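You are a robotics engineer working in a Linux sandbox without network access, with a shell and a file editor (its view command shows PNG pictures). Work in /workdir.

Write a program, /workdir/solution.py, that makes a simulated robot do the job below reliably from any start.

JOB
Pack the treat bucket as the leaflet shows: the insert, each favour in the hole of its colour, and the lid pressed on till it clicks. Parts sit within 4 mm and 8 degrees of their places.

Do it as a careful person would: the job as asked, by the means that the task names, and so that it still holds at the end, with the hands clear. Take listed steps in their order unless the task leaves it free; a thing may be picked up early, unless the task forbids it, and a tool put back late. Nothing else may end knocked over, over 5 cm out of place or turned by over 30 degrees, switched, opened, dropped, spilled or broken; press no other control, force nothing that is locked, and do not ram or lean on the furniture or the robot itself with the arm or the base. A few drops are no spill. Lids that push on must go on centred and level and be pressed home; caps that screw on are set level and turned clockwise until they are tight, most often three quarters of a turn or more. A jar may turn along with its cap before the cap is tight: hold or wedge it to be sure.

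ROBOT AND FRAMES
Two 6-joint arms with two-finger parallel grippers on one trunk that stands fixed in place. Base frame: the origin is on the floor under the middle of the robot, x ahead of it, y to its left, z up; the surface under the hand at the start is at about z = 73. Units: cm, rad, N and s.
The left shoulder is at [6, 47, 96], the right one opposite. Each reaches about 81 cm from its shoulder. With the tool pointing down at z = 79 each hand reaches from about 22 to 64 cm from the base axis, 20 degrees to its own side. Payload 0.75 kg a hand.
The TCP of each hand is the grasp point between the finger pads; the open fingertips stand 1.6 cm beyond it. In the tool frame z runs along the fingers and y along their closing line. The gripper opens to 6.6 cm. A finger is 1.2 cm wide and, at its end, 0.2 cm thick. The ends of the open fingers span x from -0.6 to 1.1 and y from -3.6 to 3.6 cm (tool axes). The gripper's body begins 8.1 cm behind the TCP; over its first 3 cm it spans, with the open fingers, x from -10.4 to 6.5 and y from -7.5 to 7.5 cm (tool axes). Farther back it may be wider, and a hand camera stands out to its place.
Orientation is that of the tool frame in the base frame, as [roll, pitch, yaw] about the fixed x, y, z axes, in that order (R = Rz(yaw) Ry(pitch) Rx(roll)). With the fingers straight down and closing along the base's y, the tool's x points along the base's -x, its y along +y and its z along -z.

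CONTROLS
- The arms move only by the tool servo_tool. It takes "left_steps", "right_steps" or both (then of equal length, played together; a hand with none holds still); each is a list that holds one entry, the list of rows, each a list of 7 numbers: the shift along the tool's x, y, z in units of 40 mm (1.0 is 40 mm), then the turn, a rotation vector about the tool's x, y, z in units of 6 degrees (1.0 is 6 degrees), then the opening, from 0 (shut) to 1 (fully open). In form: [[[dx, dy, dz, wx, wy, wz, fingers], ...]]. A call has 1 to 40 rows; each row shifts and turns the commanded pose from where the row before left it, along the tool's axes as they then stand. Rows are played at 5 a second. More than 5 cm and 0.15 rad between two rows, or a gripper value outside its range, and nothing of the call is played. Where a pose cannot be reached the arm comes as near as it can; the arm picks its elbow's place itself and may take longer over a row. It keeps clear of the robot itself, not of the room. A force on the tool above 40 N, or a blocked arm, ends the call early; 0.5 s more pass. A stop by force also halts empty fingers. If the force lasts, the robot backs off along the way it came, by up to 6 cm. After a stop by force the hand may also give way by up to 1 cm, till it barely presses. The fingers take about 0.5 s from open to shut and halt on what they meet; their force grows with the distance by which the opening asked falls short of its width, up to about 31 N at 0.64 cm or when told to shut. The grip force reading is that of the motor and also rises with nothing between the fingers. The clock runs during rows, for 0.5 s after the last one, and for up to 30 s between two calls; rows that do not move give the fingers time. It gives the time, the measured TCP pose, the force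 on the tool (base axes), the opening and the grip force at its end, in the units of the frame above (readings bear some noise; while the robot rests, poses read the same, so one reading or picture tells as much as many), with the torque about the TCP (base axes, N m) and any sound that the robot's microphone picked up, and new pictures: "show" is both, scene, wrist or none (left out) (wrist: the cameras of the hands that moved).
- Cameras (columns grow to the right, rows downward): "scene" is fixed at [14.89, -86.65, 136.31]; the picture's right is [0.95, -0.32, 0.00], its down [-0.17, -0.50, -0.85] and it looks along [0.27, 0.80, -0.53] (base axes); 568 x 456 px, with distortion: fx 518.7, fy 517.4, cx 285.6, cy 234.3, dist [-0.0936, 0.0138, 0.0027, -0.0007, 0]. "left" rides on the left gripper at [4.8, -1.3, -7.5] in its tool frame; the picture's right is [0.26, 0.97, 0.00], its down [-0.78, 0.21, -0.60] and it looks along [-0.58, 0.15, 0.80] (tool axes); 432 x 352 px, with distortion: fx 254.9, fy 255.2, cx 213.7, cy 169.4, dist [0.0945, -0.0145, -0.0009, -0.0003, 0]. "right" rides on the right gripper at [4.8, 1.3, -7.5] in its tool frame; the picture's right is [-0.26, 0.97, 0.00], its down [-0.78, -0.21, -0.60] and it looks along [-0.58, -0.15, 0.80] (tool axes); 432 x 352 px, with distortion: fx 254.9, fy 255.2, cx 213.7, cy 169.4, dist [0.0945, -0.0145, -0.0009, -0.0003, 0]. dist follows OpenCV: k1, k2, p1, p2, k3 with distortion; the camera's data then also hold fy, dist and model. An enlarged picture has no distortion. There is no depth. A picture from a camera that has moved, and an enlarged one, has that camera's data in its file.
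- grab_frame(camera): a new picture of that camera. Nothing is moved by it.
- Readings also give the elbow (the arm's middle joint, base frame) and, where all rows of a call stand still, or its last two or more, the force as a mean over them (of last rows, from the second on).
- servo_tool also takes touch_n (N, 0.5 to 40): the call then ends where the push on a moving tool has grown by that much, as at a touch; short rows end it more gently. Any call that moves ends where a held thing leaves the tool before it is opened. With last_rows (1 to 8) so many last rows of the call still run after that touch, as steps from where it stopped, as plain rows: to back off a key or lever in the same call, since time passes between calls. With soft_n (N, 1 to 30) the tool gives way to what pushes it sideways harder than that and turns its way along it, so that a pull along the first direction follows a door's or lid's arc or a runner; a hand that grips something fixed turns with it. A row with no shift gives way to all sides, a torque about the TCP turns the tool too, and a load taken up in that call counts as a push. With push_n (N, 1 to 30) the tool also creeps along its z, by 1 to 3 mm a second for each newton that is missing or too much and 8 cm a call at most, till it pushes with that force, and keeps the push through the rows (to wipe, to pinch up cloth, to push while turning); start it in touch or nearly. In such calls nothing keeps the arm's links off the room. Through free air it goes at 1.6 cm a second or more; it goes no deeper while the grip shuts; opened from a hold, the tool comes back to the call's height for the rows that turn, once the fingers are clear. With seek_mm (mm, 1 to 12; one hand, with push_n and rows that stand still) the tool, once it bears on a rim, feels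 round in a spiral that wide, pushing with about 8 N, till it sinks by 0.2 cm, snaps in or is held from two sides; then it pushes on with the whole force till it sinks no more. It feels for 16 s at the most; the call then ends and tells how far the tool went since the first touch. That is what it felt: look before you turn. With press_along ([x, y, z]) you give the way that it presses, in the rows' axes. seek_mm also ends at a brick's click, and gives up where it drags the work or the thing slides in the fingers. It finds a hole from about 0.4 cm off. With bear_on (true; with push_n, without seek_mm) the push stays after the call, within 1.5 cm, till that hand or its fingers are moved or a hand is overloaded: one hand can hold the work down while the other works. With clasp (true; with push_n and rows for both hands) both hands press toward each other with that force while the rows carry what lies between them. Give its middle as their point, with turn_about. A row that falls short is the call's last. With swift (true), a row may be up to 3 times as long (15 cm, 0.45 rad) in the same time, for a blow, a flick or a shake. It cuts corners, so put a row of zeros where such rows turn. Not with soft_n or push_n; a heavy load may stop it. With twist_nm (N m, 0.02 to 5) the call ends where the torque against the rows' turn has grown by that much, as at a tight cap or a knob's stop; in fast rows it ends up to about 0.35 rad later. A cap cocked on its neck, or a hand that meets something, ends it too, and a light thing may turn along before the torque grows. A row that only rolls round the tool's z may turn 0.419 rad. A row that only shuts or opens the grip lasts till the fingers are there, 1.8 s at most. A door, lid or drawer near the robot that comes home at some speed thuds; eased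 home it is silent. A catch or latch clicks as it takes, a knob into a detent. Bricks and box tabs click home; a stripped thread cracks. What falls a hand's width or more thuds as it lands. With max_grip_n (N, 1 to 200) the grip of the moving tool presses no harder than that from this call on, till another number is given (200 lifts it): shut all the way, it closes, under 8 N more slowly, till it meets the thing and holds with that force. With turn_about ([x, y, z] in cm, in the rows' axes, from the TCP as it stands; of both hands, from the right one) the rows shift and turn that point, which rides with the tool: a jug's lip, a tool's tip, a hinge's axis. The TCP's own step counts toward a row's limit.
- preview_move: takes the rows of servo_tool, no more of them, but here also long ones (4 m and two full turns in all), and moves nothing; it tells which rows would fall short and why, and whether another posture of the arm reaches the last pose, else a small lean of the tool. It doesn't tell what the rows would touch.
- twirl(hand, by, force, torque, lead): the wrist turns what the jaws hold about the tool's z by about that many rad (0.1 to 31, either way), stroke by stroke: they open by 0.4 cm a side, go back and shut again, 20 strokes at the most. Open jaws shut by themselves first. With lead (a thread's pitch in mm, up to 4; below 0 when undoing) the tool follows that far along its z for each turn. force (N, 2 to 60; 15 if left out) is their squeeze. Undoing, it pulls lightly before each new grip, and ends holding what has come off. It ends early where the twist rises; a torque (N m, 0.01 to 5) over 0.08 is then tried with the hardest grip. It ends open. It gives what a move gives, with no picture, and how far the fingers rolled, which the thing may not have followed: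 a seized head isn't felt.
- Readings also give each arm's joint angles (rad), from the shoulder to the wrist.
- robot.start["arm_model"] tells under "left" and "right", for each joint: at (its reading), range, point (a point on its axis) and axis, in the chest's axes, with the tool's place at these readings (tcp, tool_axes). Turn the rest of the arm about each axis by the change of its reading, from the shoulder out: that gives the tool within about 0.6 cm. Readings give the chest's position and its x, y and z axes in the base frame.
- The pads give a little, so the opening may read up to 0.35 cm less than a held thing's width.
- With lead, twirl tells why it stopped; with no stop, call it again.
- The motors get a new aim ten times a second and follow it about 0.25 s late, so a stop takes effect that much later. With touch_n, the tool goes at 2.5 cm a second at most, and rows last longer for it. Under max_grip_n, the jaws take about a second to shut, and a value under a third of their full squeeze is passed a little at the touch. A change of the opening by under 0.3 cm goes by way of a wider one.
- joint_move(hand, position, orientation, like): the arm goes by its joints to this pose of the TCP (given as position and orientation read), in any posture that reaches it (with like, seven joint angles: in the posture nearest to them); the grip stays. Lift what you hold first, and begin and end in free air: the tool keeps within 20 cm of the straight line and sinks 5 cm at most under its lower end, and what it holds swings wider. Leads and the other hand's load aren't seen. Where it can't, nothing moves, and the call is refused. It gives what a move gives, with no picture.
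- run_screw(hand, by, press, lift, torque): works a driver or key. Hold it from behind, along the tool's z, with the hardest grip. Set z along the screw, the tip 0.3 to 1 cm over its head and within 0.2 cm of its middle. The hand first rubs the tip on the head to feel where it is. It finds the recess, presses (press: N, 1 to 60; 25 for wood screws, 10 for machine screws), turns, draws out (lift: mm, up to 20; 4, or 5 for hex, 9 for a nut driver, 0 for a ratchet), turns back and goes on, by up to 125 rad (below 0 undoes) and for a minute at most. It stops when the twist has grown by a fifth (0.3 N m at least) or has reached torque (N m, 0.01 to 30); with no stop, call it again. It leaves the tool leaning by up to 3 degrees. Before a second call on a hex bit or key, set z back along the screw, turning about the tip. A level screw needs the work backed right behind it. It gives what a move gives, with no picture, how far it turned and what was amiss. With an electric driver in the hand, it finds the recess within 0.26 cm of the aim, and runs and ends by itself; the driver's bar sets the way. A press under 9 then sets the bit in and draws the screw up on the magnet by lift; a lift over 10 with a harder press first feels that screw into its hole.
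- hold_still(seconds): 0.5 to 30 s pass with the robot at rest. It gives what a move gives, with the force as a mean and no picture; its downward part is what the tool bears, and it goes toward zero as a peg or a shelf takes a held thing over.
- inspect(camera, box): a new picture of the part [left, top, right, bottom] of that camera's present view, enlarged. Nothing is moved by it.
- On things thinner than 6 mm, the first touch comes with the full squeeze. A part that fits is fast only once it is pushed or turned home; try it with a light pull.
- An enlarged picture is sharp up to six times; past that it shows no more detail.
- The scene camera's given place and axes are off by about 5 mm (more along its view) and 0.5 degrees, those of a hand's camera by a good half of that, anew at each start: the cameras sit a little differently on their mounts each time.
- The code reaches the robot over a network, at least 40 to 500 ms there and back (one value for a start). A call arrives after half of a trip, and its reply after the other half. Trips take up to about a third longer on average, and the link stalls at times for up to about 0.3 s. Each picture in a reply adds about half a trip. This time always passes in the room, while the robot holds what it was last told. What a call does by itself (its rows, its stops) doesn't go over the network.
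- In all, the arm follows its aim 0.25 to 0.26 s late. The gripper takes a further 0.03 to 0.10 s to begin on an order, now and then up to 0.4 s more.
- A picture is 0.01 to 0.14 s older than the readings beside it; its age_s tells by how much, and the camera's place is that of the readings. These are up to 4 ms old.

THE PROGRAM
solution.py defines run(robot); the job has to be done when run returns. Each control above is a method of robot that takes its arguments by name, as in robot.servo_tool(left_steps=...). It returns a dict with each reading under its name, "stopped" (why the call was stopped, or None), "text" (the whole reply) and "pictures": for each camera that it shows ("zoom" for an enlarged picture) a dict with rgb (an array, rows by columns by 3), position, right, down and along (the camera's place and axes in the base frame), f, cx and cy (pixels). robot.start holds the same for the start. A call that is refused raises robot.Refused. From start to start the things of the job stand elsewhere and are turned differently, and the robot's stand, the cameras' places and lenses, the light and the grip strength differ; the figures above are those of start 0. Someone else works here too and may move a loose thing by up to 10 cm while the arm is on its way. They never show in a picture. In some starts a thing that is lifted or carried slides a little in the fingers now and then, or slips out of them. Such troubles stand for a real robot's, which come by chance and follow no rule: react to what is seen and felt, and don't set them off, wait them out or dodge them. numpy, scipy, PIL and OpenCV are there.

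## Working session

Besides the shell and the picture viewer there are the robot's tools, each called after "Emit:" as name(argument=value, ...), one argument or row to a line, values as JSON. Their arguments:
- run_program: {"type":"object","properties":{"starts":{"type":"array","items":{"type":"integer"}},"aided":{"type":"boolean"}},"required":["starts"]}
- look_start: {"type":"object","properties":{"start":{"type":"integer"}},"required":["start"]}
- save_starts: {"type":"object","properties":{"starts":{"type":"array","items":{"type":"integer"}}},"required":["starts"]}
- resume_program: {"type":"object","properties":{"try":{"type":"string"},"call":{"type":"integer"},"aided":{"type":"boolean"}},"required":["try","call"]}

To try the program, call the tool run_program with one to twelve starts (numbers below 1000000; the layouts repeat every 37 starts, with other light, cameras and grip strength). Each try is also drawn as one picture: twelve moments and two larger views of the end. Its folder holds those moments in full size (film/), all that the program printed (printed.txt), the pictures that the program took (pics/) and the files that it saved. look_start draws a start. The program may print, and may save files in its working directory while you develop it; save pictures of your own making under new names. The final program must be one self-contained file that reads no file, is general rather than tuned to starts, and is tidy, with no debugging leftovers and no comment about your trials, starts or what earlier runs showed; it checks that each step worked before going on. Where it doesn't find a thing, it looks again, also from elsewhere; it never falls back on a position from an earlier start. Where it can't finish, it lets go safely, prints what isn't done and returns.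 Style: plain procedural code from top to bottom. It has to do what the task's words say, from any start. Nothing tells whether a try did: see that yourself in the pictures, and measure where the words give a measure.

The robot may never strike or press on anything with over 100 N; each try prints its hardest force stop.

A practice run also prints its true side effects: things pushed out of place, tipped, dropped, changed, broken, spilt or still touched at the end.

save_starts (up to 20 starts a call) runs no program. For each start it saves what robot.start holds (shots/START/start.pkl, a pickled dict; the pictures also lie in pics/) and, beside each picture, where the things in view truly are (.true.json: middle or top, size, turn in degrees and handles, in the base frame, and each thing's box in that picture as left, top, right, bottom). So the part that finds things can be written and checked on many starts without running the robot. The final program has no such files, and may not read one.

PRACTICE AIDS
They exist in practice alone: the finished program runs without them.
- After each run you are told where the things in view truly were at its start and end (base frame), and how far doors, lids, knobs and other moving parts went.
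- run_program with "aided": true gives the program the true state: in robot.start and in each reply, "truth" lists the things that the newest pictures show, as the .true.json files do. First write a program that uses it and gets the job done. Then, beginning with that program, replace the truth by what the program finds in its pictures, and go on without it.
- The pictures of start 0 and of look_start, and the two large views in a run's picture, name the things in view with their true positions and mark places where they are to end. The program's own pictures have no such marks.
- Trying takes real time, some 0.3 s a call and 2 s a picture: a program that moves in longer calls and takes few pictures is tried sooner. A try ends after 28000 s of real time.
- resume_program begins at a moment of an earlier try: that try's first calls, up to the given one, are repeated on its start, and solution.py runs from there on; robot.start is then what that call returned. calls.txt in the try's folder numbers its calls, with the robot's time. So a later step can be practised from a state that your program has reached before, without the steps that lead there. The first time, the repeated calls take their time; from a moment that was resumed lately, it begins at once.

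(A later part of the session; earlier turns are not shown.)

```bash
cd /workdir && ls -R src dev out | head -80 && cat src/10_model.py
```

```text
dev:
base0.py
err1.py
err2.py
exp1.py
exp2.py
exp3.py
fit1.py
grip.py
logwrap.py
mont.py
ov.py
tab.py
unwrap.py

out:
fit1.pkl
fit1b.pkl
geo.pkl
m.png
m2.png
m3.png
ov0.png
ov12.png
ov18.png
ov6.png
rect.png

src:
10_model.py
20_motion.py
"""Pack the treat bucket: the insert, the five favours, then the lid.

Both arms first calibrate their joints and cameras on the insert. Things are found in the hand cameras' pictures by
colour and measured by fitting their edges. A thing that no single hand can take to its place is set down in between.
Poses are 4 x 4 matrices in the base frame, in cm. A thing's origin is the middle of its foot, with z up its length.
"""
import cv2
import numpy as np
from scipy.ndimage import map_coordinates
from scipy.optimize import least_squares
from scipy.spatial import ConvexHull
from scipy.spatial.transform import Rotation

# The arms.
HANDS = ("left", "right")
SIDE = {"left": -1.0, "right": 1.0}
UPPER_ARM, FOREARM, WRIST_TO_TCP, ELBOW_OFFSET = 30.594, 30.0, 20.0, 0.1974
FULL_OPENING = 6.6
# Sections of a finger: z, then its range in x, then its range in y beyond half the opening.
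FINGER = np.array([[1.6, -0.3, 0.9, 0.0, 0.2], [0.0, -0.8, 1.3, 0.1, 1.0], [-2.0, -1.7, 1.7, 0.3, 2.0],
                   [-4.5, -2.6, 2.8, 0.45, 2.65], [-7.2, -2.0, 2.0, 0.7, 2.7]])

# The kit. Favours are in the leaflet's order of steps; holes are counted anticlockwise round the insert.
FAVOURS = {
    "crayon box": dict(size=(3.6, 1.7, 10.4), round=False, colour="blue", hole=0, step=3),
    "sweet tube": dict(size=(2.9, 2.9, 10.8), round=True, colour="yellow", hole=4, step=3),
    "bubble tube": dict(size=(2.2, 2.2, 11.4), round=True, colour="purple", hole=3, step=3),
    "glow stick": dict(size=(1.6, 1.6, 11.8), round=True, colour="green", hole=2, step=4),
    "jelly bean box": dict(size=(2.2, 2.2, 10.8), round=False, colour="red", hole=1, step=4),
}
HOLE_CIRCLE, RING_WIDTH = 4.6, 0.55
DISC_RADIUS, DISC_HEIGHT, POST_RADIUS, POST_HEIGHT = 7.4, 5.4, 1.1, 12.0
RIM_RADIUS, RIM_HEIGHT, BUCKET_FOOT_RADIUS = 8.7, 14.4, 6.9
LID_RADIUS, LID_SKIRT, KNOB_RADIUS, KNOB_HEIGHT = 9.1, 1.0, 1.0, 3.7
TABLE_Z, BOARD_THICKNESS = 73.0, 0.9

ARM = {}    # per hand: calibration, command and latest readings
POSE = {}   # per thing: where it was last seen or put
WORK = {}   # the robot, the board's height, the sightings of the insert, and what is packed


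# ---------------------------------------------------------------- geometry

def turn(axis, angle):
    """Rotation about "x", "y" or "z"; an array of angles gives an array of poses."""
    angle = np.asarray(angle, float)
    i, j = {"x": (1, 2), "y": (2, 0), "z": (0, 1)}[axis]
    T = np.tile(np.eye(4), angle.shape + (1, 1))
    T[..., i, i] = T[..., j, j] = np.cos(angle)
    T[..., j, i] = np.sin(angle)
    T[..., i, j] = -np.sin(angle)
    return T


def shift(x=0.0, y=0.0, z=0.0):
    place = np.stack(np.broadcast_arrays(x, y, z), -1)
    T = np.tile(np.eye(4), place.shape[:-1] + (1, 1))
    T[..., :3, 3] = place
    return T


def frame(rotation, place):
    T = np.eye(4)
    T[:3, :3], T[:3, 3] = rotation, place
    return T


def nudge(step):
    """The pose made of a shift and a rotation vector."""
    return frame(Rotation.from_rotvec(step[3:]).as_matrix(), step[:3])


def steps_of(T):
    """The inverse of nudge."""
    return np.concatenate([T[..., :3, 3], Rotation.from_matrix(T[..., :3, :3]).as_rotvec()], -1)


def inv(T):
    return np.linalg.inv(T)


def carry(T, points):
    return points @ np.swapaxes(T[..., :3, :3], -1, -2) + T[..., None, :3, 3]


def yaw_of(T):
    return np.arctan2(T[..., 1, 0], T[..., 0, 0])


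def angle_between(a, b):
    return np.arccos(np.clip(np.sum(a * b, -1), -1, 1))


def circle(radius, z=0.0, n=48):
    a = np.arange(n) * 2 * np.pi / n
    return np.c_[radius * np.cos(a), radius * np.sin(a), np.full(n, z)]


def rectangle(a, b, z=0.0):
    return np.array([[a, -b, z], [a, b, z], [-a, b, z], [-a, -b, z]])


def mesh(*axes):
    return [grid.ravel() for grid in np.meshgrid(*axes, indexing="ij")]


def ramp(value, zero, one):
    return np.clip((value - zero) / (one - zero), 0, 1)


def forward(hand, q):
    """The tool's pose for the six joint angles."""
    s, q = SIDE[hand], np.moveaxis(q, -1, 0)
    return (shift(*ARM[hand]["shoulder"]) @ turn("z", s * q[0]) @ turn("y", q[1] + ELBOW_OFFSET) @ shift(z=UPPER_ARM)
            @ turn("y", q[2] - ELBOW_OFFSET) @ shift(z=FOREARM) @ turn("z", s * q[3]) @ turn("y", q[4])
            @ turn("z", s * q[5]) @ shift(z=WRIST_TO_TCP))


def wrist_of(hand, T):
    return T[..., :3, 3] - WRIST_TO_TCP * T[..., :3, 2] - ARM[hand]["shoulder"]


def arm_angles(hand, wrist):
    """The first three joints, elbow up, for a wrist position relative to the shoulder."""
    d = np.minimum(np.linalg.norm(wrist, axis=-1), UPPER_ARM + FOREARM - 1e-3)
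    slope = np.arctan2(np.hypot(wrist[..., 0], wrist[..., 1]), wrist[..., 2])
    upper = slope - np.arccos((UPPER_ARM ** 2 + d * d - FOREARM ** 2) / (2 * UPPER_ARM * d))
    lower = slope + np.arccos((FOREARM ** 2 + d * d - UPPER_ARM ** 2) / (2 * FOREARM * d))
    return np.stack([SIDE[hand] * np.arctan2(wrist[..., 1], wrist[..., 0]), upper - ELBOW_OFFSET,
                     lower - upper + ELBOW_OFFSET], -1)


def inverse(hand, T):
    """The joint angles for a tool pose, with the forearm rolled by less than a quarter turn."""
    s, q = SIDE[hand], arm_angles(hand, wrist_of(hand, T))
    W = turn("y", -q[..., 1] - q[..., 2]) @ turn("z", -s * q[..., 0]) @ T
    bend = np.where(W[..., 0, 2] < 0, -1.0, 1.0)
    wrist = [s * np.arctan2(bend * W[..., 1, 2], bend * W[..., 0, 2]), bend * np.arccos(np.clip(W[..., 2, 2], -1, 1)),
             s * np.arctan2(bend * W[..., 2, 1], -bend * W[..., 2, 0])]
    return np.concatenate([q, np.stack(wrist, -1)], -1)


def ease(hand, T):
    """How comfortably the arm holds a pose: about the cm to spare, below zero where it cannot."""
    q, d = inverse(hand, T), np.linalg.norm(wrist_of(hand, T), axis=-1)
    return np.min([UPPER_ARM + FOREARM - 0.7 - d, d - 24, 10 * (1.15 - q[..., 1]), 10 * (1.25 - abs(q[..., 3])),
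                   15 * (abs(q[..., 4]) - 0.2), 15 * (2.1 - abs(q[..., 4])), 20 * (2.95 - abs(q[..., 5]))], 0)


def pointing(yaw, lean=0.0):
    """The tool pointing down, leant outward along yaw, with its camera on the inner side."""
    return turn("z", yaw) @ turn("y", np.pi - np.asarray(lean))


def bearing(hand, place):
    return np.arctan2(place[1] - ARM[hand]["shoulder"][1], place[0] - ARM[hand]["shoulder"][0])
```

```bash
cd /workdir && cat src/20_motion.py && cat dev/logwrap.py && cat dev/exp3.py 2>/dev/null | head -120
```

```text
# ---------------------------------------------------------------- moving

def read_pose(reply, hand):
    return frame(Rotation.from_euler("xyz", reply[hand + "_orientation"]).as_matrix(), reply[hand + "_position"])


def camera_pose(picture):
    axes = np.stack([picture["right"], picture["down"], picture["along"]], 1)
    return frame(Rotation.from_matrix(axes).as_matrix(), picture["position"])


def note(reply):
    for hand in HANDS:
        ARM[hand].update(q=inverse(hand, read_pose(reply, hand)), width=reply[hand + "_grip_width"])
    return reply


def set_up(robot):
    start = robot.start
    POSE.clear()
    WORK.update(robot=robot, board_z=TABLE_Z + BOARD_THICKNESS, sightings=[], stays=[], packed=[])
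    for hand in HANDS:
        pose, picture = read_pose(start, hand), start["pictures"][hand]
        ARM[hand] = dict(
            shoulder=np.add(start["arm_model"][hand]["point"][1], np.round(start["chest position"], 1)),
            command=pose, opening=FULL_OPENING, holds=None, grasp=None,
            lens=picture, mount=inv(pose) @ camera_pose(picture), errors=np.zeros(12), balance=None,
            lag={1: np.array([2, 5, 12, 3, 3, 3]) / 1000, -1: np.array([-2, -22, -9, -3, -5, -3]) / 1000})
    note(start)


def joints(hand):
    return ARM[hand]["q"] + ARM[hand]["errors"][:6]


def tool(hand):
    """Where the tool truly is: the readings with the calibration applied."""
    return forward(hand, joints(hand))


def play(hand, poses, openings=None, **options):
    """Send the commanded pose through these poses, one row each. Tells why it was stopped, or None."""
    arm, rows = ARM[hand], []
    for i, pose in enumerate(poses):
        if openings is not None:
            arm["opening"] = openings[i]
        parts = steps_of(inv(arm["command"]) @ pose)
        n = int(max(np.linalg.norm(parts[:3]) / 4.8, np.linalg.norm(parts[3:]) / 0.145)) + 1
        for k in range(n, 0, -1):
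            step = steps_of(inv(arm["command"]) @ pose) / k
            rows.append([*(step[:3] / 4).tolist(), *(np.degrees(step[3:]) / 6).tolist(),
                         float(np.clip(arm["opening"] / FULL_OPENING, 0, 1))])
            arm["command"] = arm["command"] @ nudge(step)
    for i in range(0, len(rows), 40):
        reply = note(WORK["robot"].servo_tool(**{hand + "_steps": [rows[i:i + 40]]}, **options))
        WORK["reply"] = reply
        if reply["stopped"]:
            arm["command"] = read_pose(reply, hand)
            return reply["stopped"]
    return None


def pause(hand, rows=1):
    return play(hand, [ARM[hand]["command"]] * rows)


def follow(hand, path, threshold=0.002, **options):
    """Go through true joint angles. Friction makes each joint lag in the way it moves, so the command leads by that."""
    arm = ARM[hand]
    lead = inverse(hand, arm["command"]) - arm["q"]
    last, way, commands = joints(hand), np.zeros(6), []
    for q in path:
        moves = abs(q - last) > threshold
        way = np.where(moves, np.sign(q - last), way)
        last = np.where(moves | (way * (q - last) > 0), q, last)
        lead = np.where(way > 0, arm["lag"][1], np.where(way < 0, arm["lag"][-1], lead))
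        commands.append(last - arm["errors"][:6] + lead)
    before = arm["q"]
    stopped = play(hand, list(forward(hand, np.array(commands))), **options)
    return stopped, way, commands[-1] - arm["q"], abs(arm["q"] - before) < 0.0006


def learn_lag(hand, way, lag, stuck):
    for sign in (1, -1):
        known = ARM[hand]["lag"][sign]
        known += np.where(way == sign, np.clip(0.8 * (lag - known), -0.01, 0.01) + stuck * sign * 0.0012, 0)


def glide(hand, goal, step=1.0, **options):
    """Move the tool in a straight line, by step cm a row. Tells why it was stopped, or None."""
    start = tool(hand)
    parts = steps_of(inv(start) @ goal)
    n = int(max(np.linalg.norm(parts[:3]) / step, np.linalg.norm(parts[3:]) / 0.06)) + 1
    path = inverse(hand, np.array([start @ nudge(parts * k / n) for k in range(1, n + 1)]))
    stopped, *seen = follow(hand, path, **options)
    if not stopped and step <= 1.5:
        learn_lag(hand, *seen)
    return stopped


def settle(hand, goal, tip=(0, 0, 0), sideways=0.08, upward=0.12, tries=8):
    """Creep until a point of the tool is where the goal pose has it. Tells whether that was reached."""
    tip = np.array([tip], float)
    for attempt in range(tries + 1):
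        q, now = joints(hand), tool(hand)
        miss = np.r_[(carry(goal, tip) - carry(now, tip))[0], steps_of(goal @ inv(now))[3:]]
        near = abs(miss[2]) < upward and np.linalg.norm(miss[3:]) < 0.014
        if near and np.hypot(*miss[:2]) < sideways:
            return True
        if attempt == tries:
            return False
        change = inverse(hand, goal) - q
        if near:    # the base and the wrist stick least, so they make the last of the correction
            light = [0, 4] if abs(now[2, 2]) > 0.6 else [0, 1, 2, 4]
            slopes = (carry(forward(hand, q + 1e-4 * np.eye(6)[light]), tip) - carry(now, tip))[:, 0] / 1e-4
            if len(light) == 2:
                change = np.zeros(6)
                change[light] = np.linalg.lstsq(slopes[:, :2].T, miss[:2], rcond=None)[0]
        stopped, *seen = follow(hand, [q + change], threshold=0.0007)
        if stopped:
            return False
        learn_lag(hand, *seen)


def set_opening(hand, opening, step=1.5):
    """Open or shut the fingers by step cm a row, the tool standing still."""
    arm = ARM[hand]
    now = arm["width"] if opening > arm["opening"] else arm["opening"]
    n = int(abs(opening - now) / step) + 1
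    return play(hand, [arm["command"]] * (n + 1), [*np.linspace(now, opening, n + 1)[1:], opening])


def finger_corners(opening):
    """The corners of both fingers in the tool frame."""
    return np.array([[[x, side * (opening / 2 + y), z] for z, *span in FINGER for x in span[:2] for y in span[2:]]
                     for side in (1, -1)])



# ======== development only ========
import pickle as _pk, time as _tm, traceback as _tb
_LOG = dict(shots=[], events=[], calls=[])
_OUT = []
def dbg(*a):
    np.set_printoptions(precision=2, suppress=True, linewidth=220)
    _OUT.append('[%d %.0fs] ' % (len(_LOG['calls']), _LOG.get('t', 0)) + ' '.join(('%.2f' % x if isinstance(x, float) else str(x)) for x in a))
class _Robot:
    def __init__(s, r): s._r = r; s.start = r.start; s.Refused = r.Refused
    def __getattr__(s, n):
        f = getattr(s._r, n)
        def g(**k):
            r = f(**k)
            _LOG['t'] = r.get('time', _LOG.get('t', 0))
            _LOG['calls'].append((n, k, {a: b for a, b in r.items() if a not in ('pictures', 'text')}))
            if r.get('truth'): _LOG['truth'] = {t['name']: t for t in r['truth']}
            if r.get('stopped'): dbg('STOPPED', r['stopped'])
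            for key in r:
                if 'sound' in key or 'hear' in key: dbg('SOUND', key, r[key])
            return r
        return g
_look = look
def look(*a, **k):
    s = _look(*a, **k)
    _LOG['shots'].append(dict({a: b for a, b in s.items() if a != 'maps'}, eye=eye(s), call=len(_LOG['calls']), truth=_LOG.get('truth'),
        pose={a: b.copy() for a, b in POSE.items()}, holds=ARM[s['hand']]['holds'], grasp=ARM[s['hand']]['grasp']))
    s['id'] = len(_LOG['shots']) - 1
    return s
_run = run
def run(robot):
    try:
        _run(_Robot(robot))
    except Exception:
        dbg(_tb.format_exc()); print(_tb.format_exc()[-600:])
    finally:
        open('dbg.txt', 'w').write('\n'.join(_OUT) + '\n')
        _LOG['arm'] = ARM; _LOG['start'] = {k: v for k, v in robot.start.items()}; _LOG['work'] = {k: v for k, v in WORK.items() if k != 'robot'}
        _pk.dump(_LOG, open('log.pkl', 'wb'))
def look(): pass
def eye(s): pass
def run(robot):
    set_up(robot); rng=np.random.default_rng(0)
    h='right'
    def line(hand,T):
        n=int(np.linalg.norm(T[:3,3]-tool(hand)[:3,3])/3)+1
        glide(hand,T,step=3)
    line('left',shift(30,40,108)@pointing(0))
    for p,tl in [([32,-22,97],0),([38,-15,97],0),([42,-8,97],0.15),([47,-7,97],0.35)]:
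      for k in range(4):
        T=shift(*(np.array(p)+rng.uniform(-1,1,3)))@pointing(bearing(h,p)+rng.uniform(-.3,.3)*(tl>0)+rng.uniform(-2,2)*(tl==0),tl)
        tip=(inv(T)@np.r_[T[:3,3]-[0,0,9.5],1])[:3]
        e=lambda G:10*(carry(tool(h),tip[None])-carry(G,tip[None]))[0]
        glide(h,shift(z=4)@T,step=3); e0=e(shift(z=4)@T)
        glide(h,T,step=0.8); e1=e(T); n0=len(_LOG['calls'])
        ok=settle(h,T,tip,sideways=0.04,upward=0.12); e2=e(T); n=len(_LOG['calls'])-n0
        pause(h,2); e3=e(T)
        glide(h,shift(z=-0.4)@T,step=0.2); e4=e(shift(z=-0.4)@T)
        glide(h,shift(z=-1)@T,step=0.3); e5=e(shift(z=-1)@T)
        glide(h,shift(z=-5)@T,step=0.8); e6=e(shift(z=-5)@T)
        np.set_printoptions(precision=1,suppress=True)
        _OUT.append(' '.join(map(str,[p,'fast',e0,'slow',e1,ok,n,e2,'rest',e3,'4mm',e4,'1cm',e5,'5cm',e6])))
      dbg(1000*ARM[h]['lag'][1],1000*ARM[h]['lag'][-1])
    dbg(WORK['reply']['text'][-400:])
```

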